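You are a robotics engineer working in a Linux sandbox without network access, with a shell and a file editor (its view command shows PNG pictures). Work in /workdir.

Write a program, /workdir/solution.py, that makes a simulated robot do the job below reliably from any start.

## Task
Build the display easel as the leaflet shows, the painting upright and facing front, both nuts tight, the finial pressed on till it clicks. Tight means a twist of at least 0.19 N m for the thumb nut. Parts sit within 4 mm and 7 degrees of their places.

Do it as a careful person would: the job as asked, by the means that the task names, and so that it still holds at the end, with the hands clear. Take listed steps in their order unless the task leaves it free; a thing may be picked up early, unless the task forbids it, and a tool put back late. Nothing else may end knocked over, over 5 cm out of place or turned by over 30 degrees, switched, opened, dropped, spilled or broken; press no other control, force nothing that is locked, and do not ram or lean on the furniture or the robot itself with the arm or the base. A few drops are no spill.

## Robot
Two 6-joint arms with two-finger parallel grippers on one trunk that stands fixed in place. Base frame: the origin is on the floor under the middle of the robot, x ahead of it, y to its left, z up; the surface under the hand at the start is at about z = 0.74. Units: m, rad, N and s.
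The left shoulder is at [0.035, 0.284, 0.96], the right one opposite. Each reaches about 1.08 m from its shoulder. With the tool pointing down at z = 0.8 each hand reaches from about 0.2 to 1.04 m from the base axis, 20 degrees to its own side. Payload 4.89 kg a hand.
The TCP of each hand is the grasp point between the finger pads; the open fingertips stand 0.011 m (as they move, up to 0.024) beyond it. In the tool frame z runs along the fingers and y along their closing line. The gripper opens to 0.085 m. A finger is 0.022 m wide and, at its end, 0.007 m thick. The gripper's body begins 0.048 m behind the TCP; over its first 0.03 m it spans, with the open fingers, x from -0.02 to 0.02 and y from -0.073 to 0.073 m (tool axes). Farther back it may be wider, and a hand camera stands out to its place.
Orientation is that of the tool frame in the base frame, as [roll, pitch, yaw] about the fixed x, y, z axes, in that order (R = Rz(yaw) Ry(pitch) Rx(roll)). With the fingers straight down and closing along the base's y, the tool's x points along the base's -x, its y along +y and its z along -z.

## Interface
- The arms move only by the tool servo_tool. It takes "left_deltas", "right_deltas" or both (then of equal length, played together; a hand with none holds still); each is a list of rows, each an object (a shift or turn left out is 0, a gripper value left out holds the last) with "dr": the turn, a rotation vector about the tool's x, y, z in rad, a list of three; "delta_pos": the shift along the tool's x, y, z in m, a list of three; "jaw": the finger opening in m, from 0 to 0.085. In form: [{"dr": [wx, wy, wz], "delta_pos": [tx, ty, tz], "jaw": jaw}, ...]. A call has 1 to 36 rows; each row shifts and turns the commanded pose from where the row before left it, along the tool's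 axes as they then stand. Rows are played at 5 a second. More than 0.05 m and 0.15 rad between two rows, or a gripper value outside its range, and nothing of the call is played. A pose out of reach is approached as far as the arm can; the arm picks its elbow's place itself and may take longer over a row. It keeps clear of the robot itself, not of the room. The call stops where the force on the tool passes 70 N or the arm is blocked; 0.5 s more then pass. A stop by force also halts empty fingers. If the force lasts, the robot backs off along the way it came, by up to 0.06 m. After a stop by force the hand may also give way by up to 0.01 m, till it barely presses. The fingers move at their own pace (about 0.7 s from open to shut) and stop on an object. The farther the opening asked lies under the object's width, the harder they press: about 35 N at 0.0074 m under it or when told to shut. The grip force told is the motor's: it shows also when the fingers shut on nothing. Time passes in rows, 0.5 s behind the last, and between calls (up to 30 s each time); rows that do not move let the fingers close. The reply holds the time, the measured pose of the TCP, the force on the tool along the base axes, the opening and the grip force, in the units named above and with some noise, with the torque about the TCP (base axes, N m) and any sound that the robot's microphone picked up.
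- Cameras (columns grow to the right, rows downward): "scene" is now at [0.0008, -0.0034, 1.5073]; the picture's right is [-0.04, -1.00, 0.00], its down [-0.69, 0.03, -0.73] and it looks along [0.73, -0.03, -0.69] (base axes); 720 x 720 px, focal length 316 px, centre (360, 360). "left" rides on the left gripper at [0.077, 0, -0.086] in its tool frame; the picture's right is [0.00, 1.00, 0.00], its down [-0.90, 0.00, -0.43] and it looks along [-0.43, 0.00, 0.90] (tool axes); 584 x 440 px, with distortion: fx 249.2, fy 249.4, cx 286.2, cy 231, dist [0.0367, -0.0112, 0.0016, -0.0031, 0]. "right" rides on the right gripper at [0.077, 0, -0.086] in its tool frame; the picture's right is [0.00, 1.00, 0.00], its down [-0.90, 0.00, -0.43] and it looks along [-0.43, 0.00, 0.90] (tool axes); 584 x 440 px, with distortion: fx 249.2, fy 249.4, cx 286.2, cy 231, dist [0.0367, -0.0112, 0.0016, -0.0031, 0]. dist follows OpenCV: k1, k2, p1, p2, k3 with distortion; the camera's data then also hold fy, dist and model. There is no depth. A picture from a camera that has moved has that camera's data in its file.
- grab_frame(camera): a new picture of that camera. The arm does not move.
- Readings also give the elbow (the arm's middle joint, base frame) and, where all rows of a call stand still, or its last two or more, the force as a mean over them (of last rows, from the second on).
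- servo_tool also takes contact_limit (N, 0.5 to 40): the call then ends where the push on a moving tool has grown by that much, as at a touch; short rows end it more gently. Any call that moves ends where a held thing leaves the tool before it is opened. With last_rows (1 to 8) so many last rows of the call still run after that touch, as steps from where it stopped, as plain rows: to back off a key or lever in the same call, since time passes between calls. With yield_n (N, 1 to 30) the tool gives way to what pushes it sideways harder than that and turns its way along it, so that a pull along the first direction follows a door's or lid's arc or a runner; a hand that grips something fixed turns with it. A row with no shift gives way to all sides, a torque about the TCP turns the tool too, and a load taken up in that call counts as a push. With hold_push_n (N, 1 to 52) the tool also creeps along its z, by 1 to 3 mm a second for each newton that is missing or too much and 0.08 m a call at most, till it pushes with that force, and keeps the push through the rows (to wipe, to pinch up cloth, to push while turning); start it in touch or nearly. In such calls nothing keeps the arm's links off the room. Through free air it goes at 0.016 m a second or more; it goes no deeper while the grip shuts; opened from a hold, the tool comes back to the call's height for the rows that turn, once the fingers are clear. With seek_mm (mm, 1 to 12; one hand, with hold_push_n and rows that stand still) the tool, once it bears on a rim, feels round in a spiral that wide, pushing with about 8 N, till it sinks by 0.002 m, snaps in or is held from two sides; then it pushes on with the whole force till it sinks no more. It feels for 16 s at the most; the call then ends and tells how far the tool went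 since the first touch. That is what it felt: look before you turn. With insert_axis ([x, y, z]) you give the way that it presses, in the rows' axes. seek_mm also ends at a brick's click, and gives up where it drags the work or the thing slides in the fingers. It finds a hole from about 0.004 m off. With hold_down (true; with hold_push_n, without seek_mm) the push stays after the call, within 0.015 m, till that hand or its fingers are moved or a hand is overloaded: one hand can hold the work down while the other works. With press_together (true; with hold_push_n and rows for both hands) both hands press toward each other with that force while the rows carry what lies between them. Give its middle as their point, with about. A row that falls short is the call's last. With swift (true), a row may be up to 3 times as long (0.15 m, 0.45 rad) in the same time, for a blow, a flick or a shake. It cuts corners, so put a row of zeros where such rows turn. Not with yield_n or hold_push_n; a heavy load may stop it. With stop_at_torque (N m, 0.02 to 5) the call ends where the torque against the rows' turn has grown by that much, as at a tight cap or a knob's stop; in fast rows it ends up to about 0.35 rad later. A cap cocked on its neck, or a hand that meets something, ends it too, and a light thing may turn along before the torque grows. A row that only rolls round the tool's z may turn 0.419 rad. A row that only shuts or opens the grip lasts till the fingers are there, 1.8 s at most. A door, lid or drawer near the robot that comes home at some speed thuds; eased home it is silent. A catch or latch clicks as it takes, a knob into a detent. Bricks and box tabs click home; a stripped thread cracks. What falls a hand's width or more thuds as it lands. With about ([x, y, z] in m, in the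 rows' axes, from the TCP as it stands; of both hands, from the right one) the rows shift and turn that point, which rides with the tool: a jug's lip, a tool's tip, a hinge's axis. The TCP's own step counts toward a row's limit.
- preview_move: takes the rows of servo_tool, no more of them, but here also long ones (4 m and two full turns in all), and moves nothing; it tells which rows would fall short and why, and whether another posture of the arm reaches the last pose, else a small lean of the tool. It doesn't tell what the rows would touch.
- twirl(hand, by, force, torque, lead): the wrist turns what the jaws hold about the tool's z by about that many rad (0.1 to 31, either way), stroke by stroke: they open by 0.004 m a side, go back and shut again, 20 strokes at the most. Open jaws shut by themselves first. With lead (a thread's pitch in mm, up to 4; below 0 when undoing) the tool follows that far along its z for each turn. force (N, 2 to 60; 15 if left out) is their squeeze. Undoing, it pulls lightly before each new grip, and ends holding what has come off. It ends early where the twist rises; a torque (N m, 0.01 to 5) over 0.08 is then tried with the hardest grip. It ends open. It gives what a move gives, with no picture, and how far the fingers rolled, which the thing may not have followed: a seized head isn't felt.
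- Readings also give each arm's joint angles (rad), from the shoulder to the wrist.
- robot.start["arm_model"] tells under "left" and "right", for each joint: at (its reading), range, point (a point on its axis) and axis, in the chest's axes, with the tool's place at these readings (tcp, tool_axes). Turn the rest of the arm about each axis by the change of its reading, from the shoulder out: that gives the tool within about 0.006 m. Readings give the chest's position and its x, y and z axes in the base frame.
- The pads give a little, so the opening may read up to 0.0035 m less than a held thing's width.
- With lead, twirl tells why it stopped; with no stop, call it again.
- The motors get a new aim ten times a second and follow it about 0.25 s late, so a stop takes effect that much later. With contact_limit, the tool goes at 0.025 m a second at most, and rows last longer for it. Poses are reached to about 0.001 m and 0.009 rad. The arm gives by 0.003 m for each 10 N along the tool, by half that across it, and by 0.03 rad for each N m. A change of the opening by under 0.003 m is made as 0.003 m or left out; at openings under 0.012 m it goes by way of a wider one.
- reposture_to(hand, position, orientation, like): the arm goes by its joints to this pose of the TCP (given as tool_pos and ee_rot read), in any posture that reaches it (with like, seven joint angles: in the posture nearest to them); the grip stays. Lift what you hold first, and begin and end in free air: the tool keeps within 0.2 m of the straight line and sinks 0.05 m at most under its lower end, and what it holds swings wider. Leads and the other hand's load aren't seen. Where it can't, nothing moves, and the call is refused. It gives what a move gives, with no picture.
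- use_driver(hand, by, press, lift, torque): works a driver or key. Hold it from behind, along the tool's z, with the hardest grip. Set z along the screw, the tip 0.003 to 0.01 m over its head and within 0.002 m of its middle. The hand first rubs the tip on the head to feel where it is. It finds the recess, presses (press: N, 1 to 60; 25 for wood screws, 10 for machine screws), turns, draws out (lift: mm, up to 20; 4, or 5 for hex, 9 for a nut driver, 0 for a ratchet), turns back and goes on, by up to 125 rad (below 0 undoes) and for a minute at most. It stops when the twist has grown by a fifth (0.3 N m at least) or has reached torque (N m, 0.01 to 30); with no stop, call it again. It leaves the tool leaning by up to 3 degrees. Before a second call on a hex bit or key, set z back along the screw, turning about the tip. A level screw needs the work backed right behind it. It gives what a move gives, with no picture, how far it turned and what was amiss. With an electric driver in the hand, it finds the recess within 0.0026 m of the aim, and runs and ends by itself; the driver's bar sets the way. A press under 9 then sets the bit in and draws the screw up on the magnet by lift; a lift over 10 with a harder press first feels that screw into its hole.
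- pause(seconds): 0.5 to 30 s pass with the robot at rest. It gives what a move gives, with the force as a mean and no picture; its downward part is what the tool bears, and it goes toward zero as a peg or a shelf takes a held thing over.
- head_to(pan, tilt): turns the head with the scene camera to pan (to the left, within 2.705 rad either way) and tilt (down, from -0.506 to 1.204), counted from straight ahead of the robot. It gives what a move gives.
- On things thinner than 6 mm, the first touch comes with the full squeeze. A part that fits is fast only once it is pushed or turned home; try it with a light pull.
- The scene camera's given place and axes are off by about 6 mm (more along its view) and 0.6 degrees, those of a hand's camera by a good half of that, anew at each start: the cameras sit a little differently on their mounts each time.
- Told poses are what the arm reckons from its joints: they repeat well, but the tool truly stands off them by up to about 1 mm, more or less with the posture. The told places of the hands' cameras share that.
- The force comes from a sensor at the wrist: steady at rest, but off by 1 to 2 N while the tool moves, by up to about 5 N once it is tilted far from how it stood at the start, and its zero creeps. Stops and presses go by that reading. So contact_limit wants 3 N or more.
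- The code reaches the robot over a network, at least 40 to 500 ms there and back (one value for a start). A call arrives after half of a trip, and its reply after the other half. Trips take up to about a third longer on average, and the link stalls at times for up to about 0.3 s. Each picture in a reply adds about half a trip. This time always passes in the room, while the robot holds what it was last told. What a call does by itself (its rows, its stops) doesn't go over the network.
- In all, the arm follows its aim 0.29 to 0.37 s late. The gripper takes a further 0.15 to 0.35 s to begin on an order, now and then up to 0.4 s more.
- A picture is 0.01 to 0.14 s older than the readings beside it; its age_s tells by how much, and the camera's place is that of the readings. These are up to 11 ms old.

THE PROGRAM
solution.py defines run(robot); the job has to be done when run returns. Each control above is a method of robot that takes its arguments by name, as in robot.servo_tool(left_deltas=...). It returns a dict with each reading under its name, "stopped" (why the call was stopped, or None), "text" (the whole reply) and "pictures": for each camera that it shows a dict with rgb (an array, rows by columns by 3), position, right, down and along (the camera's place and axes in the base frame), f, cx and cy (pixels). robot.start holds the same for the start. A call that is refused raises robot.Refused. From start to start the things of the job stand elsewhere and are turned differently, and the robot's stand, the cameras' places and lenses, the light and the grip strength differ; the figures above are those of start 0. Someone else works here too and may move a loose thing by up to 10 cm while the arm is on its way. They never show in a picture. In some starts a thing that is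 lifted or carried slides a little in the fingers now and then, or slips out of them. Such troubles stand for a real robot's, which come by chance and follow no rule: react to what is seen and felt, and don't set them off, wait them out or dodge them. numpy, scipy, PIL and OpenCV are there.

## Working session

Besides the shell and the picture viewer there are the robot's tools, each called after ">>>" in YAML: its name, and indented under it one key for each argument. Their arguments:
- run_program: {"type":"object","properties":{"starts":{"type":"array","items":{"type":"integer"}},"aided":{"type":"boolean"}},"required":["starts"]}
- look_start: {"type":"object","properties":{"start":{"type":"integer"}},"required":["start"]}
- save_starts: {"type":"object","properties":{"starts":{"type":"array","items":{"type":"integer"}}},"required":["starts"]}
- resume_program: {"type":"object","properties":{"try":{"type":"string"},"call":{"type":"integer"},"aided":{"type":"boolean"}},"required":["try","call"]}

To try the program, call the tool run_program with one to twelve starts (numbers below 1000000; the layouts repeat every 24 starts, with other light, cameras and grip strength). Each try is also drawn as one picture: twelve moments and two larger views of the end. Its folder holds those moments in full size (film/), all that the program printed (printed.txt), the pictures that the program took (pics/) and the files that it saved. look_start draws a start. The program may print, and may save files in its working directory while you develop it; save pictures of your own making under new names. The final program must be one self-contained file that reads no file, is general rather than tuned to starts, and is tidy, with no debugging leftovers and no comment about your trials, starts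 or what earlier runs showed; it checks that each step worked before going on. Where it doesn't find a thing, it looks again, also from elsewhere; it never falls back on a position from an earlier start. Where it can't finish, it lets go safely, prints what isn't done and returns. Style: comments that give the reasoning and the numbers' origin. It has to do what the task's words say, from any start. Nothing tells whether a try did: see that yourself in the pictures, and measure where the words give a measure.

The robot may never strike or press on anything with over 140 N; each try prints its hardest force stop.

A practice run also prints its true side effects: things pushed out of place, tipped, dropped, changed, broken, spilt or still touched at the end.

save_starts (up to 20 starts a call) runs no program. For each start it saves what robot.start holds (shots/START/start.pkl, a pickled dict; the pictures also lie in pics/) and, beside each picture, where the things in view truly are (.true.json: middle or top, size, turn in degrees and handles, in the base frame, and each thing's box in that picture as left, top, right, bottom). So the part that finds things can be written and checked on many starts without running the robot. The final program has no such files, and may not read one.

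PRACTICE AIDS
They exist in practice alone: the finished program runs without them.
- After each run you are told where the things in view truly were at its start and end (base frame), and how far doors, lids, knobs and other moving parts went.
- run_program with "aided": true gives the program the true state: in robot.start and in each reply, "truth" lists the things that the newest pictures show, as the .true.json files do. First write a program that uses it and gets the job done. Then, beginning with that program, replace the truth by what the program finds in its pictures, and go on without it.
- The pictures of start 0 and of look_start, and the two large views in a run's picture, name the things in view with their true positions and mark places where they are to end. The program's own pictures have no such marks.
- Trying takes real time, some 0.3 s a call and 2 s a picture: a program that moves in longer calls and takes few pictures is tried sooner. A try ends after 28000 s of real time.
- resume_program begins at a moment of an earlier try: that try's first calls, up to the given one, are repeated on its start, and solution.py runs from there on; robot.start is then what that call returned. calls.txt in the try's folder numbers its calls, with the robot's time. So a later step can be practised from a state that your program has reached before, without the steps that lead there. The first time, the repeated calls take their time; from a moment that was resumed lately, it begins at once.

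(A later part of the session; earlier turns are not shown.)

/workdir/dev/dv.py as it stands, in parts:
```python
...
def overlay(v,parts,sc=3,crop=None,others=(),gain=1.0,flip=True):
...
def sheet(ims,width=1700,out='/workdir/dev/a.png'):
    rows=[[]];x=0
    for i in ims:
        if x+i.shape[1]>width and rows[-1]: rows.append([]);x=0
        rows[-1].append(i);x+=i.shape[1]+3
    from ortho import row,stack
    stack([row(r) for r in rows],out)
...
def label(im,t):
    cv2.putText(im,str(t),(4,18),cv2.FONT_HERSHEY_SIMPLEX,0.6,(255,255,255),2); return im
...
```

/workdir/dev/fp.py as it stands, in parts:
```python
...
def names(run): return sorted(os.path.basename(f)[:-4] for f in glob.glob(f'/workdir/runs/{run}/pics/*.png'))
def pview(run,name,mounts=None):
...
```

```bash
cd /workdir; cat src/j_insert.py; cat dev/fp.py; cat dev/mk.sh; ls runs/040_start137 runs/040_start137/pics | head -150
```

```text
    # -- Putting in. Each way of doing so tells whether the part got home. -------------------------

    def push(self, arm, goal, force, within=2.0, speed=12):
        """Moves the held part toward a pose until it meets something. A chamfer can stop it for a
        moment, so it has three goes. Tells whether it got to within some mm of that pose."""
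        way = unit(goal[:3, 3] - arm.part.pose[:3, 3])
        for _ in range(3):
            self.rig.slide(arm, arm.tool_for(goal), speed, contact_limit=force)
            if (goal[:3, 3] - arm.part.pose[:3, 3]) @ way < within:
                return True
        return False

    def feel_in(self, arm, mouth, depth):
        """Tries the held part at a close-fitting hole: as measured, then a little to each side."""
        held = arm.in_hand
        for aside in [np.eye(4)] + [shift(*rz(angle)[:3, 0] * 0.9) for angle in (0, 180, 60, 240, 120, 300)]:
            arm.in_hand = held @ aside
            self.rig.settle(arm, arm.tool_for(mouth @ shift(z=2.5)))
            if self.push(arm, mouth @ shift(z=-depth - 2), 4, within=4):
                return True
        arm.in_hand = held
        return False

    def put_in(self, step, arm):
        """A post has to square itself up in its socket's mouth, which takes a firmer push."""
        force = 12 if step.kind in POST_KINDS else 6
        return self.push(arm, self.target(step, -2), force, within=4.5, speed=12 if step.depth < 50 else 25)

    def put_in_peg(self, step, arm):
        """A peg that misses its hole pushes the whole easel along, which takes about 3 N."""
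        free = self.rig.steady_force(arm)
        self.push(arm, self.target(step, step.depth - 6), 8)
        if (free - self.rig.steady_force(arm)) @ self.base.pose[:3, 1] > 1.8:
            return False
        return self.put_in(step, arm)

    def put_in_ledge(self, step, arm):
        """The pegs' weight tips the uprights forward. So once the ledge is on the mast, it is drawn
        forward, with the mast, until its back has passed their shoulders."""
        if not self.push(arm, self.target(step, SHOULDER + 8 - PEG_TOP), 5):
            return False
        sideways = difference(self.across(SHOULDER), arm.part.pose)[0]
        forward = min(1.5, 4 + difference(self.base.pose @ on_post(0, SHOULDER), self.across(SHOULDER))[1])
        for turn in (0, 1, -1):
            way = self.across(SHOULDER) @ shift(sideways, -forward) @ rz(turn)
            self.rig.slide(arm, arm.tool_for(way @ shift(z=4)), 20)
            if self.push(arm, way @ shift(z=-10), 4):
                self.push(arm, self.base.pose @ on_post(0, SHOULDER - 25), 6)
                return self.push(arm, self.base.pose @ step.before_seat(-2), 6, within=5, speed=25)
        return False

    def put_in_painting(self, step, arm):
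        """Held off its middle, it can droop on the way. So it is centred once it stands on the ledge,
        raised a little so that it does not rock."""
        rig = self.rig
        if not self.put_in(step, arm):
            return False
        for _ in range(4):
            self.measure([rig.view('left'), rig.view('right')], arm)
            aside = difference(self.target(step), arm.part.pose)[0]
            if abs(aside) < 1:
                break
            centred = shift(*-aside * self.base.pose[:3, 0]) @ arm.pose
            rig.settle(arm, shift(z=1.5) @ centred)
            rig.slide(arm, shift(z=-2) @ centred, 10, contact_limit=4)
        return True

    def put_in_rail(self, step, arm):
        """The mast enters first and is then led to where both holes lie over their studs."""
        if not self.push(arm, self.target(step, STUD_TIP + 3 - SHOULDER), 5):
            return False
        self.close_in(arm, lambda: self.across(STUD_TIP) @ shift(z=3))
        return (self.feel_in(arm, self.across(STUD_TIP), 6)
                and self.push(arm, self.across(STUD_TIP) @ shift(z=SHOULDER - STUD_TIP - 2), 5, within=4.5))

    def wind_back(self, step, arm):
        """A nut is alike all round, so it can be offered with the wrist wound back for a long turn."""
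        wrist = solve_joints(arm.side, arm.tool_for(self.target(step, step.depth)))[5]
        arm.in_hand = arm.in_hand @ rz(arm.sign * wrist - 155)

    def put_in_nut(self, step, arm):
        """The nut slips 4 mm onto the stud. One long turn then has to start the thread, since the
        jaws open between the strokes that follow. If it has, a light pull lifts the upright."""
        rig = self.rig
        rig.park(rig.other(arm))
        free = rig.steady_force(arm)
        if not self.feel_in(arm, self.target(step, step.depth), 4.5):
            return False
        rig.play(arm, [arm.tool_for(arm.part.pose @ rz(-angle)) for angle in range(8, 301, 8)], hold_push_n=3)
        turned = arm.pose
        rig.slide(arm, shift(z=2.5) @ turned, 10)
        caught = rig.steady_force(arm)[2] < free[2] - 0.8
        rig.slide(arm, turned, 10)
        if not caught:      # turned back all the same, so that lifting it cannot pull the upright out
            rig.play(arm, [arm.tool_for(arm.part.pose @ rz(angle)) for angle in range(8, 301, 8)])
        return caught

    def put_in_finial(self, step, arm):
        """The posts have a degree of play, and the painting tips them forward. So the finial also
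        serves to lean them back once. That puts their feet against the sockets' front walls, and
        they then come to rest upright."""
        self.rig.sounds = ''
        if not self.feel_in(arm, self.target(step, step.depth), step.depth - 2.5):
            return False
        for back in (4.5, 0.5):
            self.rig.slide(arm, arm.tool_for(self.base.pose @ step.before_seat(1) @ shift(y=back)), 8)
        self.built['mast'].pose = self.base.pose @ on_post(0, 0)
        return True

    # -- Making fast -----------------------------------------------------------------------------

    def reach_down(self, arm, point):
        """Brings the TCP to a point with the fingers straight down, turned as they are."""
        self.rig.settle(arm, shift(*point) @ pointing(heading(arm.pose[:, 1]) - 90))

    def tighten(self, step, arm):
        """Runs a nut down, about five turns. The hand wanders, so it is centred every four strokes.
        The twist is then measured over a last 3 degrees."""
        rig = self.rig
        for _ in range(8):
            self.reach_down(arm, tool_on(HOLDS['nut'][0], self.target(step, 2.5), 0, 0)[:3, 3])
            if rig.read(rig.robot.twirl(hand=arm.side, by=10.4, force=15, torque=TIGHT, lead=1))['stopped']:
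                rig.set_jaws(arm, 0)
                holding, slack = arm.opening > 20, arm.torque[2]
                rig.slide(arm, arm.pose @ rz(3), 20)
                twisted = arm.torque[2] - slack
                rig.set_jaws(arm, HOLDS['nut'][0].opening)
                if not holding:
                    raise Astray(self.built[step.name])
                if twisted > TIGHT:
                    print(f'The {step.name} is tight at {twisted:.2f} N m')
                    return
        raise Trouble(f'the {step.name} does not get tight')

    def snug_pegs(self):
        """Turning the nuts rocks the uprights, which works the pegs out by 2 or 3 mm. The shut
        fingers' upper edge pushes each one back, until the easel itself starts to give way."""
        rig, arm = self.rig, self.rig.right
        for step in STEPS[3:5]:
            head = apply(self.base.pose @ step.seat, (0, -PEG_HEAD, -4))       # a peg droops in its hole
            touch = shift(*head) @ pointing(heading(self.base.pose[:, 1]), 45) @ inv(UPPER_EDGE)
            way = self.base.pose[:3, 1]
            rig.travel(arm, shift(*-15 * way) @ touch, 0)
            rig.settle(arm, shift(*-8 * way) @ touch)
            free = rig.steady_force(arm)
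            for distance in (0, 1.5, 3, 4.5):
                rig.slide(arm, shift(*distance * way) @ touch, 10, contact_limit=8)
                if (free - rig.steady_force(arm)) @ way > 2:
                    break
            rig.slide(arm, shift(*-15 * way) @ touch, 30)
        rig.park(arm)

    def press_home(self, step, arm):
        """The finial would slide in the fingers before it clicks, so their tips press on its top."""
        rig = self.rig
        top = self.target(step, FINIAL_TOP + fingertip(0))[:3, 3]
        self.reach_down(arm, top + (0, 0, 12))
        rig.set_jaws(arm, 0)
        for force in (22, 30, 40):
            rig.slide(arm, shift(z=top[2] - 16 - arm.pose[2, 3]) @ arm.pose, 10, contact_limit=force)
            self.reach_down(arm, top + (0, 0, 5))
            if 'snap' in rig.sounds or 'click' in rig.sounds:
                return
        raise Trouble('the finial does not click')

    # -- One step --------------------------------------------------------------------------------

    def fetch(self, step):
        """Picks up a part for a step; returns the arm that holds it."""
        for _ in range(4):
            options = [(self.direct_grasp(step, part, part.pose), part) for part in self.bench.of_kind(step.kind)]
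            grasp, part = min(options, key=lambda option: option[0].cost if option[0] else np.inf)
            if grasp:
                self.bench.pick(part, grasp)
                return grasp.arm
            self.free_up(part, step)
        raise Trouble(f'no grasp for the {step.name}')

    def check(self, step, views):
        """Whether a part that was let go sits in its place; raises if it is not there at all."""
        rig, part = self.rig, self.built[step.name]
        for further in (False, True):
            if further:
                rig.park(*rig.arms)
                views = list(filter(None, (rig.aim(arm, part.middle, -arm.sign * 50, 25) for arm in rig.arms)))
            seen = self.measure(views, looseness=1 + further).agreement(part) > LIKELY
            off = difference(self.target(step), part.pose)
            if seen and norm(off[:3]) < 3.5 and norm(off[3:]) < 6:
                return True
        if not seen:
            raise Astray(part)
        return False

    def release(self, step, arm):
        """Lets go of a part in its place and makes it fast; takes hold again if it does not sit right."""
        rig, part = self.rig, arm.part
        self.bench.let_go(arm)
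        self.bench.loose.remove(part)
        self.built[step.name] = part
        if step.kind in ROUND_KINDS:
            (self.tighten if step.kind == 'nut' else self.press_home)(step, arm)
            part.pose = self.target(step)
        rig.slide(arm, arm.pose @ shift(z=-RETREAT), 60)
        if self.check(step, [rig.view('left'), rig.view('right')]) or step.kind in ROUND_KINDS:
            return True
        tool = arm.tool_for(part.pose)
        rig.travel(arm, tool @ shift(z=-RETREAT), arm.grasp.hold.opening)
        rig.slide(arm, tool, 20, contact_limit=8)
        rig.set_jaws(arm, 0)
        arm.part = self.built.pop(step.name)
        self.bench.loose.append(part)
        return False

    def install(self, step):
        if step.name in self.built:
            raise Trouble(f'the {step.name} is on, but not fast')
        arm = self.fetch(step)
        for _ in range(3):
            if step.kind == 'nut':
                self.wind_back(step, arm)
            self.line_up(step, arm)
            if getattr(self, f'put_in_{step.kind}', self.put_in)(step, arm) and self.release(step, arm):
                return self.rig.park(*self.rig.arms)
            self.rig.slide(arm, arm.tool_for(self.target(step, step.depth + 22)), 30)
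        raise Trouble(f'the {step.name} would not go in')
# views from a final build's pics folder
from dv import *
from mock import Mock
import json,warnings; warnings.filterwarnings("ignore")
def names(run): return sorted(os.path.basename(f)[:-4] for f in glob.glob(f'/workdir/runs/{run}/pics/*.png'))
def pview(run,name,mounts=None):
    p=json.load(open(f'/workdir/runs/{run}/pics/{name}.json')); p['rgb']=cv2.imread(f'/workdir/runs/{run}/pics/{name}.png')[:,:,::-1].copy(); cam=name.split('_')[1]
    v=View(cam,p,np.eye(4),Boxes()); B=Boxes()
    for side in('left','right'):
        a=Arm(side); a.opening=85; a.pose=v.pose@inv(CAMERA_IN_TOOL) if side==cam else a.home if name[:3]!='000' else None
        if a.pose is None:
            q=json.load(open(f'/workdir/runs/{run}/pics/000_{side}.json')); q['rgb']=p['rgb']; a.pose=View(side,q,np.eye(4),Boxes()).pose@inv(CAMERA_IN_TOOL)
        B=B+a.boxes()
    v.robot_boxes=B; v.raw=p['rgb']; v.name=name
    if mounts: v.pose=v.pose@mounts[cam]
    return v
def surveyed(run):
    f=f'/tmp/sv_{run}.pkl'; b=Builder(Mock(0))
    if os.path.exists(f):
        b.rig.mounts,T=pickle.load(open(f,'rb')); b.rig.things=[Part(*t) for t in T]; return b
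    V=[pview(run,n) for n in names(run)[:11]]
    b.rig.view=lambda c,p=None: [v for v in V[:3] if v.camera==c][0]; b.bench.look_round=lambda *a: V[3:]
    b.bench.survey(); b.bench.map_table(); pickle.dump((b.rig.mounts,[(t.kind,t.pose) for t in b.rig.things]),open(f,'wb')); return b
def easel(b,x,y,yaw,n):
    B=Part('base',shift(x,y,740)@rz(yaw)); done=[s.kind for s in STEPS[:n]]+['base']
    b.rig.things=[t for t in b.rig.things if t.kind not in done]+[B]+[Part(s.kind,B.pose@s.seat) for s in STEPS[:n]]
def craft(run,name,call,x,y,yaw,n,views=(),moved={}):
    """a checkpoint for the dev build, from a final build's pictures"""
    b=surveyed(run); done=[s.kind for s in STEPS[:n]]+['base']; T=list(b.rig.things)
    for k in done: T.remove(next(t for t in T if t.kind==k))
    for t in T:
        if t.kind in moved: t.pose=resting(t.kind,RESTS.get(t.kind,FLAT)[0],*moved[t.kind])
    loose=[t for t in T if t.kind in HOLDS]
    b.base=Part('base',shift(x,y,740)@rz(yaw)); b.built={s.name:Part(s.kind,b.base.pose@s.seat) for s in STEPS[:n]}
    T+=[b.base,*b.built.values()]; b.rig.things=T
    for vs in views: b.measure([pview(run,v,b.rig.mounts) for v in vs])
    report(b); free=(GRID_X>600)&(GRID_X<1100)&(abs(GRID_Y)<550)
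    pickle.dump(dict(call=call,things=[(t.kind,t.pose) for t in T],loose=[T.index(p) for p in loose],built={k:T.index(p) for k,p in b.built.items()},base=T.index(b.base),site=b.base.pose,free=free,mounts=b.rig.mounts),open(f'/workdir/runs/{run}/s_{name}.pkl','wb'))
    return b
#!/bin/bash
# mk.sh [final | 'CFG python']
cd /workdir
if [ "$1" = final ]; then cat src/[a-y]_*.py > solution.py; else (cat src/[a-y]_*.py; echo; echo 'CFG_TEXT = """'; echo -e "$1"; echo '"""'; cat dev/z_dev.py) > solution.py; fi
python -m py_compile solution.py && wc -l solution.py
runs/040_start137:
calls.txt
film
film.png
pics
printed.txt
solution.py

runs/040_start137/pics:
000_left.json
000_left.png
000_right.json
000_right.png
000_scene.json
000_scene.png
002_left.json
002_left.png
005_left.json
005_left.png
008_left.json
008_left.png
010_left.json
010_left.png
014_right.json
014_right.png
017_right.json
017_right.png
020_right.json
020_right.png
022_right.json
022_right.png
027_left.json
027_left.png
029_left.json
029_left.png
033_left.json
033_left.png
041_left.json
041_left.png
043_left.json
043_left.png
047_left.json
047_left.png
049_scene.json
049_scene.png
052_left.json
052_left.png
054_left.json
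054_left.png
059_left.json
059_left.png
061_left.json
061_left.png
064_left.json
064_left.png
076_right.json
076_right.png
078_right.json
078_right.png
081_right.json
081_right.png
091_left.json
091_left.png
093_right.json
093_right.png
098_left.json
098_left.png
100_left.json
100_left.png
103_left.json
103_left.png
113_left.json
113_left.png
115_left.json
115_left.png
118_left.json
118_left.png
123_left.json
123_left.png
125_right.json
125_right.png
127_right.json
127_right.png
132_left.json
132_left.png
133_right.json
133_right.png
139_left.json
139_left.png
140_right.json
140_right.png
145_left.json
145_left.png
146_right.json
146_right.png
151_left.json
151_left.png
152_right.json
152_right.png
157_left.json
157_left.png
158_right.json
158_right.png
163_left.json
163_left.png
165_left.json
165_left.png
168_left.json
168_left.png
174_left.json
174_left.png
177_left.json
177_left.png
179_left.json
179_left.png
181_scene.json
181_scene.png
184_left.json
184_left.png
186_left.json
186_left.png
190_left.json
190_left.png
192_left.json
192_left.png
195_left.json
195_left.png
201_left.json
201_left.png
203_left.json
203_left.png
206_left.json
206_left.png
208_scene.json
208_scene.png
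210_left.json
210_left.png
213_left.json
213_left.png
217_left.json
217_left.png
219_left.json
219_left.png
222_left.json
222_left.png
232_right.json
232_right.png
237_left.json
237_left.png
239_left.json
```

```bash
cd /workdir; cut -c1-190 runs/040_start137/calls.txt | sed -n '150,420p'
```

```text
150 408.6 s servo_tool
151 408.9 s grab_frame
152 412.4 s servo_tool
153 412.7 s grab_frame
154 441.4 s servo_tool
155 441.8 s grab_frame
156 446.9 s servo_tool
157 447.2 s grab_frame
158 450.6 s servo_tool
159 480.5 s servo_tool
160 480.9 s grab_frame
161 482.5 s servo_tool
162 482.9 s grab_frame
163 484.3 s servo_tool
164 486.5 s servo_tool
165 486.9 s grab_frame
166 488.8 s servo_tool
167 490.3 s servo_tool
168 493.3 s servo_tool
169 496.4 s servo_tool
170 499.5 s servo_tool
171 499.9 s grab_frame
172 504.5 s servo_tool
173 504.9 s grab_frame
174 511.0 s servo_tool
175 511.3 s grab_frame
176 514.8 s servo_tool
177 515.1 s grab_frame
178 540.0 s servo_tool
179 540.4 s grab_frame
180 545.5 s servo_tool
181 545.8 s grab_frame
182 549.6 s servo_tool
183 583.4 s servo_tool
184 583.8 s grab_frame
185 585.5 s servo_tool
186 585.9 s grab_frame
187 587.3 s servo_tool
188 589.5 s servo_tool
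189 589.9 s grab_frame
190 591.9 s servo_tool
191 593.5 s servo_tool
192 598.7 s servo_tool
193 601.5 s servo_tool
194 603.3 s servo_tool
195 604.9 s servo_tool
196 610.7 s servo_tool
197 618.3 s servo_tool
198 618.6 s grab_frame
199 620.1 s servo_tool
200 621.3 s servo_tool
201 629.5 s servo_tool
202 632.6 s servo_tool
203 632.9 s grab_frame
204 637.8 s servo_tool
205 638.1 s grab_frame
206 644.2 s servo_tool
207 644.6 s grab_frame
208 648.0 s servo_tool
209 648.4 s grab_frame
210 677.8 s servo_tool
211 678.1 s grab_frame
212 683.2 s servo_tool
213 683.6 s grab_frame
214 686.9 s servo_tool
215 718.5 s servo_tool
216 718.8 s grab_frame
217 723.5 s servo_tool
218 723.8 s grab_frame
219 730.0 s servo_tool
220 730.3 s grab_frame
221 733.7 s servo_tool
222 734.1 s grab_frame
223 767.6 s servo_tool
224 767.9 s grab_frame
225 771.9 s servo_tool
226 772.2 s grab_frame
227 777.3 s servo_tool
228 777.6 s grab_frame
229 780.8 s servo_tool
230 781.2 s grab_frame
231 814.8 s servo_tool
232 815.1 s grab_frame
233 819.0 s servo_tool
234 819.3 s grab_frame
235 824.2 s servo_tool
236 824.5 s grab_frame
237 827.5 s servo_tool
238 827.9 s grab_frame
239 862.9 s servo_tool
240 863.3 s grab_frame
241 864.9 s servo_tool
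242 865.3 s grab_frame
243 866.7 s servo_tool
244 868.9 s servo_tool
245 869.2 s grab_frame
246 871.0 s servo_tool
247 872.6 s servo_tool
248 881.1 s servo_tool
249 885.1 s servo_tool
250 887.9 s servo_tool
251 889.5 s servo_tool
252 891.2 s servo_tool
253 896.8 s servo_tool
254 905.3 s servo_tool
255 905.6 s grab_frame
256 907.2 s servo_tool
257 907.6 s grab_frame
258 909.0 s servo_tool
259 911.0 s servo_tool
260 911.4 s grab_frame
261 913.4 s servo_tool
262 914.9 s servo_tool
263 923.5 s servo_tool
264 929.1 s servo_tool
265 929.5 s grab_frame
266 934.6 s servo_tool
267 934.9 s grab_frame
268 938.8 s servo_tool
269 939.2 s grab_frame
270 941.0 s servo_tool
271 942.3 s servo_tool
272 943.5 s servo_tool
273 944.6 s servo_tool
274 945.0 s grab_frame
275 945.6 s grab_frame
276 947.2 s servo_tool
277 948.5 s servo_tool
278 949.6 s servo_tool
279 950.9 s servo_tool
280 951.3 s grab_frame
281 951.8 s grab_frame
282 953.4 s servo_tool
283 954.6 s servo_tool
284 955.8 s servo_tool
285 957.0 s servo_tool
286 957.4 s grab_frame
287 957.9 s grab_frame
288 959.5 s servo_tool
289 960.7 s servo_tool
290 962.0 s servo_tool
291 963.2 s servo_tool
292 963.5 s grab_frame
293 964.1 s grab_frame
294 967.5 s servo_tool
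295 969.5 s servo_tool
296 971.3 s servo_tool
297 973.5 s servo_tool
298 975.3 s servo_tool
299 975.7 s grab_frame
300 984.2 s servo_tool
301 986.6 s servo_tool
302 987.0 s grab_frame
303 995.5 s servo_tool
304 997.9 s servo_tool
305 998.3 s grab_frame
306 1000.2 s servo_tool
307 1001.4 s servo_tool
308 1002.6 s servo_tool
309 1003.8 s servo_tool
310 1004.2 s grab_frame
311 1004.7 s grab_frame
312 1006.3 s servo_tool
313 1007.5 s servo_tool
314 1008.7 s servo_tool
315 1009.9 s servo_tool
316 1010.3 s grab_frame
317 1010.8 s grab_frame
318 1012.3 s servo_tool
319 1013.5 s servo_tool
320 1014.7 s servo_tool
321 1015.9 s servo_tool
322 1016.3 s grab_frame
323 1016.8 s grab_frame
324 1018.4 s servo_tool
325 1019.5 s servo_tool
326 1020.7 s servo_tool
327 1021.9 s servo_tool
328 1022.2 s grab_frame
329 1022.9 s grab_frame
330 1026.3 s servo_tool
331 1028.2 s servo_tool
332 1030.2 s servo_tool
333 1032.4 s servo_tool
334 1034.2 s servo_tool
335 1034.5 s grab_frame
336 1038.4 s servo_tool
337 1038.8 s grab_frame
338 1042.7 s servo_tool
339 1043.0 s grab_frame
340 1044.9 s servo_tool
341 1045.3 s grab_frame
342 1045.8 s grab_frame
343 1047.4 s servo_tool
344 1048.7 s servo_tool
345 1049.8 s servo_tool
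346 1051.1 s servo_tool
347 1051.5 s grab_frame
348 1052.0 s grab_frame
349 1055.5 s servo_tool
350 1057.4 s servo_tool
351 1059.2 s servo_tool
352 1061.4 s servo_tool
353 1071.7 s servo_tool
354 1075.8 s servo_tool
355 1078.5 s servo_tool
356 1080.0 s servo_tool
357 1081.7 s servo_tool
358 1087.9 s servo_tool
359 1093.2 s servo_tool
360 1098.3 s servo_tool
361 1098.7 s grab_frame
362 1100.4 s servo_tool
363 1100.7 s grab_frame
364 1102.1 s servo_tool
365 1104.4 s servo_tool
366 1104.8 s grab_frame
367 1106.8 s servo_tool
368 1108.4 s servo_tool
369 1109.9 s servo_tool
370 1114.7 s servo_tool
371 1117.9 s servo_tool
372 1118.3 s grab_frame
373 1122.9 s servo_tool
374 1123.3 s grab_frame
375 1129.3 s servo_tool
376 1129.7 s grab_frame
377 1133.2 s servo_tool
378 1133.6 s grab_frame
379 1163.2 s servo_tool
380 1163.6 s grab_frame
381 1170.5 s servo_tool
382 1170.9 s grab_frame
383 1176.6 s servo_tool
384 1205.8 s servo_tool
385 1206.1 s grab_frame
386 1207.8 s servo_tool
387 1208.1 s grab_frame
388 1209.7 s servo_tool
389 1211.9 s servo_tool
390 1212.3 s grab_frame
391 1214.1 s servo_tool
392 1215.7 s servo_tool
393 1224.7 s servo_tool
394 1231.3 s servo_tool
395 1231.6 s grab_frame
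396 1236.6 s servo_tool
397 1237.0 s grab_frame
398 1240.9 s servo_tool
399 1241.2 s grab_frame
400 1243.0 s servo_tool
401 1244.2 s servo_tool
402 1245.4 s servo_tool
403 1245.8 s grab_frame
404 1246.4 s grab_frame
405 1248.0 s servo_tool
406 1249.2 s servo_tool
407 1250.4 s servo_tool
408 1251.6 s servo_tool
409 1252.0 s grab_frame
410 1252.5 s grab_frame
411 1256.1 s servo_tool
412 1257.8 s servo_tool
413 1259.6 s servo_tool
414 1261.9 s servo_tool
415 1263.6 s servo_tool
416 1264.0 s grab_frame
417 1267.9 s servo_tool
418 1268.2 s grab_frame
419 1272.1 s servo_tool
420 1272.5 s grab_frame
```

View /workdir/runs/040_start137/film.png

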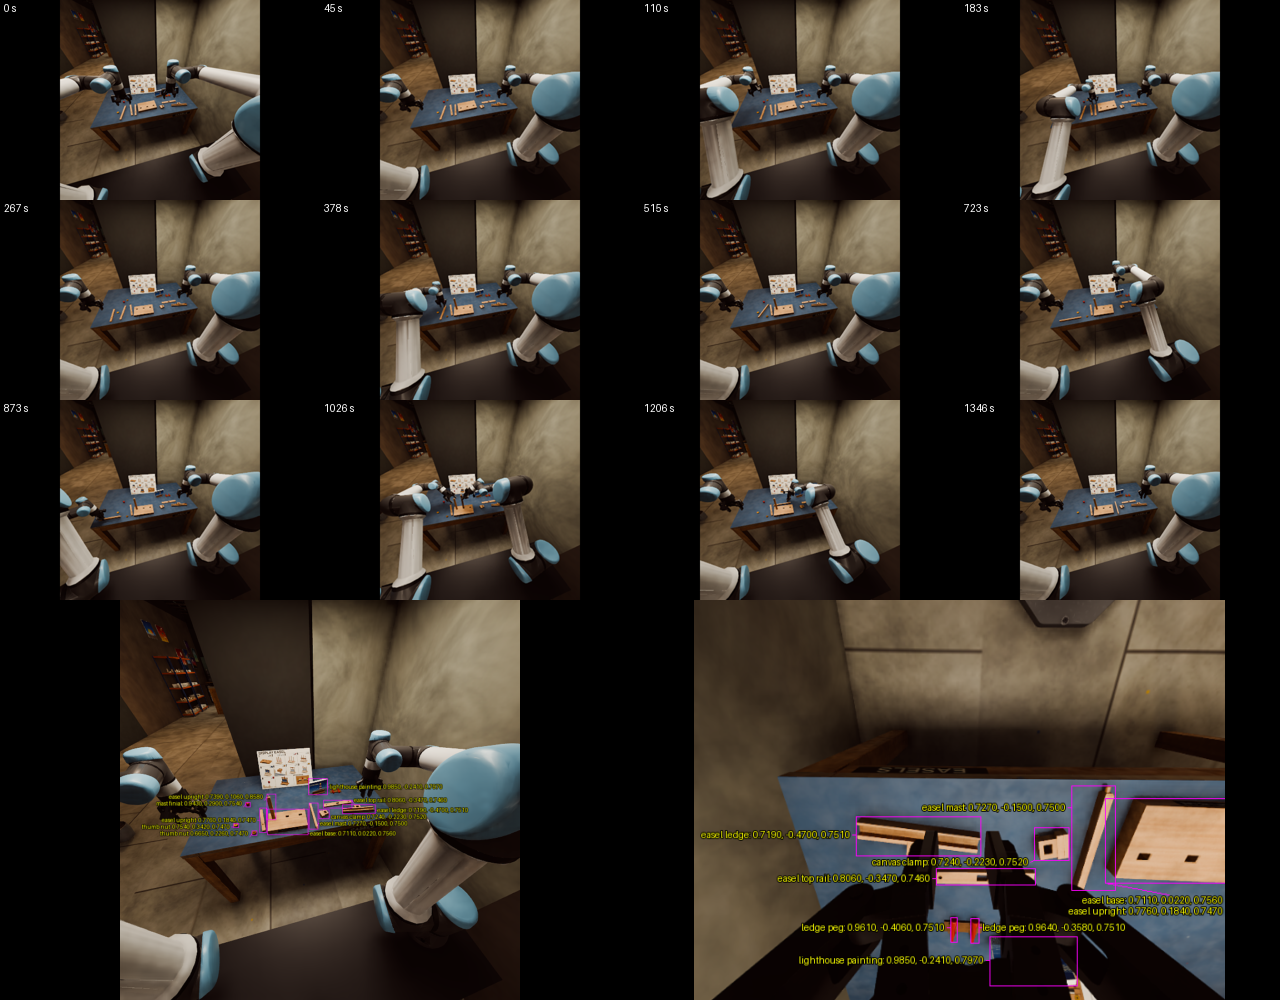

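```bash
cd /workdir; cat dev/dv.py; cat dev/z_dev.py; cat dev/mock.py
```

```text
import sys,glob,pickle,time,os
sys.path.insert(0,'/workdir/dev')
if os.path.exists('/workdir/dev/a.png'): os.remove('/workdir/dev/a.png')
_src=''.join(open(_f).read() for _f in sorted(glob.glob('/workdir/src/[a-y]_*.py'))); open('/workdir/dev/all.py','w').write(_src)
exec(compile(_src,'/workdir/dev/all.py','exec'))
np.set_printoptions(precision=2, suppress=True, linewidth=200)
def rpose(r,h): return frame(Rotation.from_euler('xyz',r[h+'_ee_rot']).as_matrix(),np.array(r[h+'_tool_pos'])*1000)
def oldview(run,name,mounts=None):
    f=glob.glob(f'/workdir/runs/{run}/snap_{name}_*.pkl')[0]; cam=f[:-4].split('_')[-1]
    d=pickle.load(open(f,'rb')); r=d['reply']; B=Boxes()
    if 'left_tool_pos' in r:
        for h in('left','right'): B=B+(finger_boxes(r[h+'_grip_width']*1000)+HAND_BODY).moved(rpose(r,h))
    v=View(cam,d,np.eye(4) if mounts is None else mounts[cam],B); v.reply=r; v.raw=d['rgb']; v.name=name
    return v
KIND={'easel base':'base','easel upright':'upright','easel mast':'mast','ledge peg':'peg','easel ledge':'ledge','lighthouse painting':'painting','canvas clamp':'clamp','easel top rail':'rail','thumb nut':'nut','mast finial':'finial'}
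def truepart(t):
    k=KIND.get(t['name']) or ('holder' if t['size'][:2]==[0.1,0.06] else 'rest' if t['size'][:2]==[0.09,0.032] else None)
    if k is None: return None
    R=rz(t['yaw'])
    if k in('upright','mast') and t['tilt']>45: R=R@rx(-90)
    M=shift(*np.array(t['centre'])*1000)@R@shift(*-SHAPES[k].middle)
    if k=='rest': M[2,3]=740
    return Part(k,M)
def trueparts(s):
    from layouts import things
    return [p for p in map(truepart,things(s%24)) if p]
def overlay(v,parts,sc=3,crop=None,others=(),gain=1.0,flip=True):
    im=v.raw if hasattr(v,'raw') else v.rgb
    im=cv2.resize(np.clip(np.asarray(im,float)[:,:,::-1]*gain,0,255).astype(np.uint8),None,fx=sc,fy=sc,interpolation=cv2.INTER_CUBIC)
    allp=[]
    for p in parts:
        P,W=v.edges_of(p,list(parts)+list(others))
        if len(P)==0: continue
        for a in v.project(P):
            cv2.circle(im,tuple(np.rint(((a+0.5)*sc-0.5)*8).astype(int).tolist()),8,(0,255,0),-1,cv2.LINE_AA,3); allp.append(a)
    if crop is not None:
        if np.isscalar(crop): a=np.array(allp); crop=[*(a.min(0)-crop),*(a.max(0)+crop)] if len(a) else [0,0,999,999]
        x0,y0,x1,y1=[max(0,int(c*sc)) for c in crop]; im=im[y0:y1,x0:x1]
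    if flip and v.camera!='scene': im=im[::-1,::-1]
    return np.ascontiguousarray(im)
def around(v,point,w,h=None):
    c=v.project(np.array(point,float)); h=h or w; return [c[0]-w,c[1]-h,c[0]+w,c[1]+h]
def sheet(ims,width=1700,out='/workdir/dev/a.png'):
    rows=[[]];x=0
    for i in ims:
        if x+i.shape[1]>width and rows[-1]: rows.append([]);x=0
        rows[-1].append(i);x+=i.shape[1]+3
    from ortho import row,stack
    stack([row(r) for r in rows],out)
def err(a,b):
    d=difference(a.pose@shift(*a.shape.middle),b.pose@shift(*b.shape.middle)); return np.r_[b.middle-a.middle,a.pose[:3,:3]@d[3:]]
def why(rig,arm,pose,opening,things):
    j=solve_joints(arm.side,pose)
    if joint_margin(j)<0: return f'reach {j}'
    out=[]
    for nm,B in (('fing',finger_boxes(opening).moved(pose)),('body',HAND_BODY.moved(pose)),('link',link_boxes(arm.side,j))):
        g=[(B.gap(t.boxes),t.kind) for t in things]+[(B.gap(TABLE_BOX),'table')]
        out.append('%s %.0f %s'%(nm,*min(g)))
    return f'm{joint_margin(j):.0f} '+', '.join(out)
def top(things,arms=(),out='/workdir/dev/a.png'):
    im=np.full((800,1500,3),255,np.uint8)
    def dr(B,c):
        for C in B.corners(): cv2.polylines(im,[cv2.convexHull(np.rint(np.c_[750-C[:,1],1250-C[:,0]]).astype(np.int32))],True,c,1)
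    for t in things: dr(t.boxes,(0,0,0))
    for B in arms: dr(B,(0,0,255))
    cv2.imwrite(out,im)
def loadv(run,name):
    if isinstance(name,int): name=os.path.basename(glob.glob(f'/workdir/runs/{run}/v{name:03d}?.pkl')[0])[:-4]
    d=pickle.load(open(f'/workdir/runs/{run}/{name}.pkl','rb')); p=d['picture']; p['rgb']=cv2.imdecode(p['rgb'],1)
    v=View(d['camera'],p,d['mount'],Boxes(*d['boxes'])); v.raw=p['rgb']; v.things=[Part(*t) for t in d['things']]; v.arms=d['arms']; v.name=name
    return v
def loadm(run,n):
    d=pickle.load(open(f'/workdir/runs/{run}/m{n:03d}.pkl','rb')); T=[Part(*t) for t in d['things']]; V=[]
    for name,pose in d['views']:
        v=loadv(run,name); v.pose=pose; V.append(v)
    return V,T,(T[d['held']] if d['held'] is not None else None)
def label(im,t):
    cv2.putText(im,str(t),(4,18),cv2.FONT_HERSHEY_SIMPLEX,0.6,(255,255,255),2); return im
def showm(run,ns,sc=1.0,w=None,gain=1.0,width=1760,pt=None):
    ims=[]
    for n in ns:
        V,T,H=loadm(run,n)
        for v in V: ims.append(label(overlay(v,T,sc,None if w is None else around(v,H.pose[:3,3] if pt is None else pt,w),gain=gain),f'{n} {v.name}'))
    sheet(ims,width)
def showv(run,ns,sc=1.0,w=None,gain=1.0,width=1760,pt=None,ov=False):
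    ims=[]
    for n in ns:
        v=loadv(run,n); ims.append(label(overlay(v,v.things if ov else [],sc,None if w is None else around(v,pt,w),gain=gain),v.name))
    sheet(ims,width)
def loads(run,name):
    from mock import Mock
    d=pickle.load(open(f'/workdir/runs/{run}/s_{name}.pkl','rb')); b=Builder(Mock(0))
    T = b.rig.things = [Part(*t) for t in d['things']]
    b.bench.loose = [T[i] for i in d['loose']]; b.built = {k: T[i] for k, i in d['built'].items()}
    b.base = None if d['base'] is None else T[d['base']]; b.site = d['site']; b.bench.free = d['free']; b.rig.mounts = d['mounts']
    for a in b.rig.arms: a.pose=a.home
    return b
def report(b):
    for st in STEPS:
        if st.name in b.built: print(st.name,difference(b.base.pose@st.seat,b.built[st.name].pose))
def loadstate(run,name,view=None):
    """checkpoint, with things and arms as in a later view"""
    b=loads(run,name)
    if view is not None:
        v=loadv(run,view); T=b.rig.things
        for t in v.things:
            c=min([u for u in T if u.kind==t.kind and not getattr(u,'_s',0)],key=lambda u:norm(u.middle-t.middle)); c.pose=t.pose; c._s=1
        for a,(P,o,h) in zip(b.rig.arms,v.arms): a.pose=P; a.opening=o; b.rig.robot.P[a.side]=P
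    return b
def explain(b,p,n=6):
    from collections import Counter
    gs=list(grasps_at(b.rig.arms,p.kind,p.pose)); ar=b.rig.obstacles([p]); ok=[g for g in gs if has_room(g,p.kind,g.picking(p.pose),ar)]
    print(p.kind,p.middle,'heading',heading(p.pose[:,0]).round(),'reach',len(gs),'room',len(ok))
    T=[t for t in b.rig.things if t is not p]
    for g in sorted(gs,key=lambda g:-min(g.arm.clearance(t,g.hold.opening,ar) for t in g.picking(p.pose)))[:n]:
        print('  ',g.arm.side,[h is g.hold for h in HOLDS[p.kind]].index(True),g.tool(p.pose)[:3,2],[why(b.rig,g.arm,t,g.hold.opening,T) for t in g.picking(p.pose)[:2]])
    return ok


# ======================= DEV HOOKS =======================
import json, pickle, os, sys, time, functools
np.set_printoptions(precision=1, suppress=True, linewidth=200)
CFG = {}
exec(CFG_TEXT, CFG)
class Stop(BaseException): pass
class Counting:
    def __init__(s, robot, n): s.r, s.n, s.last, s.t, s.truth, s.start, s.Refused, s.reply = robot, n, n, robot.start['time_s'], robot.start.get('truth'), robot.start, robot.Refused, robot.start
    def __getattr__(s, name):
        f = getattr(s.r, name)
        def call(**k):
            s.n += 1; r = f(**k)
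            if 'left_tool_pos' in r and name == 'servo_tool' and 'deltas' in str(list(k)) and [x for v in k.values() if isinstance(v, list) for x in v if abs(x.get('dr', [0, 0, 0])[2] - 0.0175) < 1e-4 and len(v) == 3]: log(' twist', r['left_ft_torque'], r['right_ft_torque'])
            if 'left_tool_pos' in r: s.last = s.n; s.t = r['time_s']; s.reply = r
            if r.get('truth'): s.truth = r['truth']
            snd = [l for l in r['text'].split('\n') if 'sound' in l.lower() or 'heard' in l.lower()]
            if snd: log('SOUND', snd)
            if name not in ('servo_tool', 'grab_frame', 'pause'): log(name, {a: b for a, b in r.items() if not a.startswith(('left_', 'right_', 'chest', 'head', 'text', 'truth', 'pictures', 'time')) and 'joints allow' not in a})
            elif r.get('stopped') and 'as was asked' not in r['stopped']: log('STOP', r['stopped'][:110])
            return r
        return call
R = None
_print = print; LOG = open('log.txt', 'w')
def log(*a):
    a = (str(a[0]), *a[1:])
    import traceback
    if a[0].startswith('Trouble') and not isinstance(sys.exc_info()[1], Trouble): a = (*a, traceback.format_exc())
    _print(f'[{R.n}]', *a, flush=True, file=LOG)
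    if CFG.get('ECHO') or a[0].startswith(('FINAL', 'Trouble', 'Not done', 'end')): _print(f'[{R.n}]', *a, flush=True)
print = log
KIND={'easel base':'base','easel upright':'upright','easel mast':'mast','ledge peg':'peg','easel ledge':'ledge','lighthouse painting':'painting','canvas clamp':'clamp','easel top rail':'rail','thumb nut':'nut','mast finial':'finial'}
def terr(p):
    c = [t for t in R.truth or [] if KIND.get(t['name']) == p.kind]
    if not c: return ''
    t = min(c, key=lambda t: norm(np.array(t['centre']) * 1000 - p.middle))
    return f"e{np.round(p.middle - np.array(t['centre']) * 1000).astype(int).tolist()}".replace(' ', '')
_view = Rig.view
def view(self, camera, picture=None):
    picture = picture or self.robot.grab_frame(camera=camera)['pictures'][camera]
    v = _view(self, camera, picture); v.n = R.n; v.raw = np.asarray(picture['rgb'])
    pickle.dump(dict(camera=camera, picture={k: (cv2.imencode('.png', v.raw)[1] if k == 'rgb' else x) for k, x in picture.items()}, mount=self.mounts[camera], boxes=(v.robot_boxes.poses, v.robot_boxes.halves),
        things=[(t.kind, t.pose) for t in self.things], arms=[(a.pose, a.opening, a.part and self.things.index(a.part)) for a in self.arms]), open(f'v{R.n:03d}{camera[0]}.pkl', 'wb'))
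    return v
Rig.view = view
_measure = Builder.measure
def measure(self, views, arm=None, *a, **k):
    before = arm and arm.in_hand; b0 = self.base.pose
    fit = _measure(self, views, arm, *a, **k)
    pickle.dump(dict(views=[(f'v{v.n:03d}{v.camera[0]}', v.pose) for v in views], things=[(t.kind, t.pose) for t in self.rig.things], held=arm and self.rig.things.index(arm.part)), open(f'm{R.n:03d}.pkl', 'wb'))
    if CFG.get('VERBOSE', 1):
        p = arm.part if arm else list(self.built.values())[-1] if self.built else self.base
        log(' meas', p.kind, f'{fit.agreement(p):.2f}', terr(p), 'hand', difference(before, arm.in_hand) if arm else '', 'base', difference(b0, self.base.pose)[[0, 1, 5]], f'{fit.agreement(self.base):.2f}')
    return fit
Builder.measure = measure
_push = Builder.push
def push(self, arm, goal, *a, **k):
    f0 = arm.force; r = _push(self, arm, goal, *a, **k)
    if CFG.get('VERBOSE', 1): log(' push', f'short {r:.1f}', 'dF', arm.force - f0)
    return r
Builder.push = push
_pick = Bench.take_hold
def pick(self, part, grasp):
    T = grasp.tool(part.pose); p0 = part.middle
    log('pick', part.kind, grasp.arm.side, [h is grasp.hold for h in HOLDS[part.kind]].index(True), p0.round(), 'z', T[:3, 2], f'lean {grasp.lean}' if grasp.lean else '', f't={R.t:.0f}')
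    _pick(self, part, grasp)
    if CFG.get('VERBOSE', 1): log(' held', f'{grasp.arm.opening:.1f}', R.reply[grasp.arm.side + '_grip_force'], 'N')
Bench.take_hold = pick
_still = Bench.still_there
def still_there(self, part, view, reach):
    t = Part(part.kind, part.pose); a = Fit([view], [t], [lying(t, reach)], [x for x in self.rig.things if x is not part]).agreement(t); d = t.middle - part.middle
    r = _still(self, part, view, reach)
    if not r or CFG.get('VERBOSE', 1) > 1 or a < 0.5 or view.filled(t) < 0.95 and part.kind != 'painting': log(' look', r, f'{a:.2f} fill {view.filled(t):.2f}', d)
    return r
Bench.still_there = still_there
_steady = Rig.steady_force
def steady_force(self, arm):
    r = _steady(self, arm); log(' steady', r); return r
Rig.steady_force = steady_force
_check = Builder.check
def check(self, step, views):
    try: return _check(self, step, views)
    finally:
        if step.name in self.built:
            p = self.built[step.name]; log(' check', step.name, difference(self.base.pose @ step.seat, p.pose), 'fill', np.round([v.filled(p) for v in views], 2).tolist())
Builder.check = check
def final(b):
    R.grab_frame(camera='scene')
    T = [t for t in R.truth or [] if t['name'] in KIND]
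    json.dump(R.truth, open('truth_end.json', 'w'))
    B = [t for t in T if t['name'] == 'easel base']
    if not B: return
    P = shift(*np.array(B[0]['centre'][:2]) * 1000, TABLE) @ rz(B[0]['yaw']); out = []
    for st in STEPS:
        m = apply(st.seat, SHAPES[st.kind].middle); c = [(apply(inv(P), np.array(t['centre']) * 1000) - m, t) for t in T if KIND[t['name']] == st.kind]
        if c and st.name in b.built:
            d, t = min(c, key=lambda c: norm(c[0]))
            out.append(f"{st.name}{d.round().astype(int).tolist()}t{t['tilt']:.0f}".replace(' ', '') + ('' if st.kind in ROUND_KINDS else f"y{(t['yaw'] - B[0]['yaw'] + 90) % 180 - 90:.0f}"))
    log('FINAL', ' '.join(out))
def save(b, name):
    T = b.rig.things
    pickle.dump(dict(call=R.last, things=[(t.kind, t.pose) for t in T], loose=[T.index(p) for p in b.bench.loose], built={k: T.index(p) for k, p in b.built.items()}, base=b.base and T.index(b.base),
        site=b.site, free=b.bench.free, mounts=b.rig.mounts, extra={k: v for k, v in vars(b).items() if k not in ('rig', 'bench', 'base', 'site', 'built')}), open(f's_{name}.pkl', 'wb'))
    log('== done', name, 'call', R.last, f't={R.t:.0f}')
def load(b, d):
    T = b.rig.things = [Part(*t) for t in d['things']]
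    b.bench.loose = [T[i] for i in d['loose']]; b.built = {k: T[i] for k, i in d['built'].items()}
    b.base = None if d['base'] is None else T[d['base']]; b.site = d['site']; b.bench.free = d['free']; b.rig.mounts = d['mounts']; vars(b).update(d.get('extra', {}))
_attempt = Builder.attempt
SKIP = [None]; BB = []
def attempt(self, action, *a):
    name = (a[0].name if a else action.__name__).replace(' ', '')
    if SKIP[0]:
        if SKIP[0] == name: SKIP[0] = None
        return
    _attempt(self, action, *a)
    if name == 'survey' and R.start.get('truth'):
        log('survey', [(p.kind, terr(p)) for p in self.bench.loose if terr(p) and max(map(abs, eval(terr(p)[1:]))) > 2])
    save(self, name)
    if name == CFG.get('STOP'): log({st.name: difference(self.base.pose @ st.seat, self.built[st.name].pose).round(1).tolist() for st in STEPS if st.name in self.built})
    if name == CFG.get('STOP'): raise Stop
Builder.attempt = attempt
_init = Builder.__init__
def init(self, robot):
    _init(self, robot); BB.append(self)
    if CFG.get('RESUME'):
        load(self, pickle.load(open('/workdir/runs/%s/s_%s.pkl' % CFG['RESUME'], 'rb'))); SKIP[0] = CFG['RESUME'][1]
Builder.__init__ = init
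ATTEMPTS = CFG.get('ATTEMPTS', ATTEMPTS)
if CFG.get('PATCH'): exec(CFG['PATCH'])
DROP = [None]
_play = Rig.play
def play(self, arm, poses, opening=None, **o):
    if DROP[0] is not None and arm.part and len(poses) > 8 and not o:
        k = min(DROP[0], len(poses) - 5); DROP[0] = None; part = arm.part; poses = poses[:k + 4][:36]
        steps = [difference(a, b) for a, b in zip([arm.pose, *poses], poses)]
        rows = [{'delta_pos': (st[:3] / 1000).tolist(), 'dr': np.radians(st[3:]).tolist()} for st in steps]
        rows[max(0, k - 1)]['jaw'] = min(85, arm.opening + 9) / 1000
        at = poses[k + 1] @ arm.in_hand
        self.read(self.robot.servo_tool(**{f'{arm.side}_deltas': rows})); arm.part = None
        log('FORCED DROP', part.kind, 'row', k, 'at', apply(at, part.shape.middle).round())
        raise Astray(part)
    return _play(self, arm, poses, opening, **o)
Rig.play = play
if CFG.get('EXTRA'): exec(open('/workdir/dev/' + CFG['EXTRA']).read())
_run = run
def run(robot):
    global R
    R = Counting(robot, pickle.load(open('/workdir/runs/%s/s_%s.pkl' % CFG['RESUME'], 'rb'))['call'] if CFG.get('RESUME') else 0)
    t = time.process_time()
    try: _run(R)
    except Stop: pass
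    if R.start.get('truth'): final(BB[0])
    log(f'end t={R.t:.0f} cpu={time.process_time() - t:.0f}')
from dv import *
import warnings; warnings.filterwarnings("ignore")
class Mock:
    class Refused(Exception): pass
    def __init__(s,seed):
        s.start=pickle.load(open(f'/workdir/shots/{seed}/start.pkl','rb')); s.P={h:rpose(s.start,h) for h in('left','right')}; s.w={'left':85.,'right':85.}; s.t=0; s.width=0
    def reply(s):
        r={'stopped':None}
        for h in s.P:
            r[h+'_tool_pos']=s.P[h][:3,3]/1000; r[h+'_ee_rot']=Rotation.from_matrix(s.P[h][:3,:3]).as_euler('xyz'); r[h+'_grip_width']=s.w[h]/1000; r[h+'_wrist_force']=r[h+'_mean force']=r[h+'_ft_torque']=np.zeros(3)
        return r
    def servo_tool(s,left_deltas=(),right_deltas=(),**k):
        for h,rows in(('left',left_deltas),('right',right_deltas)):
            for r in rows:
                d=np.r_[np.array(r.get('delta_pos',[0,0,0]))*1000,np.degrees(r.get('dr',[0,0,0]))]
                assert norm(d[:3])<=50 and norm(d[3:])<=8.59,d
                s.P[h]=s.P[h]@twist(d); s.t+=0.2
                if 'jaw' in r: s.w[h]=r['jaw']*1000 or s.width
        s.t+=0.7
        return s.reply()
    def pause(s,**k): return s.reply()
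    def twirl(s,**k): return s.reply()
def true_scene(seed):
    P=[p for p in trueparts(seed) if p.kind not in('holder','rest')]
    pa=[p for p in P if p.kind=='painting'][0]; pg=[p for p in P if p.kind=='peg']; m=(pg[0].pose+pg[1].pose)/2
    for p in P:
        if p.kind not in STANDS: p.pose[2,3]+=TABLE-p.boxes.corners()[...,2].min()
    F=[Part('holder',shift(*pa.pose[:2,3],740)@rz(heading(pa.pose[:,0]))),Part('rest',shift(*(m@shift(y=-22))[:2,3],740)@rz(heading(m[:,0])))]
    return P,F
def main(seed):
  if 1:
    t=time.time(); R=Mock(seed); b=Builder(R); P,F=true_scene(seed); b.rig.things=P+F; b.bench.loose=list(P); b.bench.free=(GRID_X>600)&(abs(GRID_Y)<600)
    log=[]
    class FF:
        def agreement(s,p): return 1
    b.rig.view=lambda c,picture=None: 1; b.bench.still_there=lambda p,v,r: True; import dv; dv.Fit=lambda *a,**k: FF(); b.measure=lambda *a,**k: FF()
    pick=b.bench.take_hold
    def pk(part,g):
        R.width=g.hold.width; T=g.tool(part.pose); tilt=np.degrees(np.arcsin(T[2,0]*-1))
        log.append(f"{part.kind[:3]}{'' if b.base else '*'}:{g.arm.side[0]}{[h is g.hold for h in HOLDS[part.kind]].index(True)},{heading(T[:,1])-90:.0f},{tilt:.0f}"+(f',l{g.lean}' if g.lean else '')); pick(part,g)
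    b.bench.take_hold=pk
    pin=b.put_in_nut; b.put_in_nut=lambda st,arm: (b.rig.park(b.rig.other(arm)),True)[1]; b.tighten=b.press_home=b.check=b.bench.right_way_round=lambda *a: True
    aim=b.rig.aim
    def am(arm,pt,az,el,*a,**k):
        v=aim(arm,pt,az,el,*a,**k); c=apply(arm.pose,CAMERA_IN_TOOL[:3,3]); d=pt-c; e=(heading(d)-az,np.degrees(np.arcsin(-d[2]/norm(d)))-el,norm(d)-200)
        if v is None: log.append('NOAIM')
        elif abs(e[0])+abs(e[1])+e[2]/3>5 and not a: log.append('(%.0f,%.0f,%.0f)'%e)
        return v
    b.rig.aim=am
    try:
        list(b.bench.look_round(b.rig.arms,LOOKOUTS[:4]))
        b.place_base(); b.rig.park(*b.rig.arms); b.fetch_outliers()
        for st in STEPS:
            if st.kind=='finial': b.snug_pegs()
            b.install(st)
    except Trouble as e: log.append('!!!! '+str(e))
    print(seed,b.site[:2,3],' '.join(log),f'sim {R.t:.0f} cpu {time.time()-t:.0f}',flush=True)
    return b
if __name__=='__main__':
  for seed in map(int,sys.argv[1:]): main(seed)
```

```bash
cd /workdir/dev; export OMP_NUM_THREADS=1 OPENBLAS_NUM_THREADS=1; cat > seq.py <<'E'
from fp import *
def callmap(run):
    N=names(run)[3:]; C=[int(l.split()[0]) for l in open(f'/workdir/runs/{run}/calls.txt') if 'grab_frame' in l]
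    return dict(zip(C,N))
def strip(run,calls,sc=0.6,gain=1.2,width=1780,crop=None):
    M=callmap(run); ims=[]
    for c in calls:
        if c not in M: continue
        v=pview(run,M[c]); im=overlay(v,[],1,crop,gain=gain); ims.append(label(cv2.resize(im,None,fx=sc*(440/720 if v.camera=='scene' else 1),fy=sc*(440/720 if v.camera=='scene' else 1),interpolation=cv2.INTER_AREA),f'{c} {M[c]}'))
    sheet(ims,width)
if __name__=='__main__':
    strip(sys.argv[1],range(int(sys.argv[2]),int(sys.argv[3])+1),float(sys.argv[4]) if len(sys.argv)>4 else 0.6)
E
python seq.py 040_start137 128 200; sed -n '110,150p' ../runs/040_start137/calls.txt | tr '\n' ';'
```

```text
110 337.0 s servo_tool;111 338.2 s servo_tool;112 339.4 s servo_tool;113 340.6 s servo_tool;114 341.0 s grab_frame;115 341.5 s grab_frame;116 343.0 s servo_tool;117 344.2 s servo_tool;118 345.4 s servo_tool;119 346.6 s servo_tool;120 347.0 s grab_frame;121 347.5 s grab_frame;122 349.1 s servo_tool;123 350.2 s servo_tool;124 351.4 s servo_tool;125 352.6 s servo_tool;126 353.0 s grab_frame;127 353.5 s grab_frame;128 357.4 s servo_tool;129 359.6 s servo_tool;130 361.4 s servo_tool;131 361.8 s grab_frame;132 362.3 s grab_frame;133 367.6 s servo_tool;134 373.7 s servo_tool;135 377.7 s servo_tool;136 378.2 s grab_frame;137 379.8 s servo_tool;138 380.1 s grab_frame;139 381.5 s servo_tool;140 383.7 s servo_tool;141 384.1 s grab_frame;142 386.1 s servo_tool;143 387.5 s servo_tool;144 390.9 s servo_tool;145 394.0 s servo_tool;146 397.1 s servo_tool;147 397.5 s grab_frame;148 402.1 s servo_tool;149 402.5 s grab_frame;150 408.6 s servo_tool;
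```

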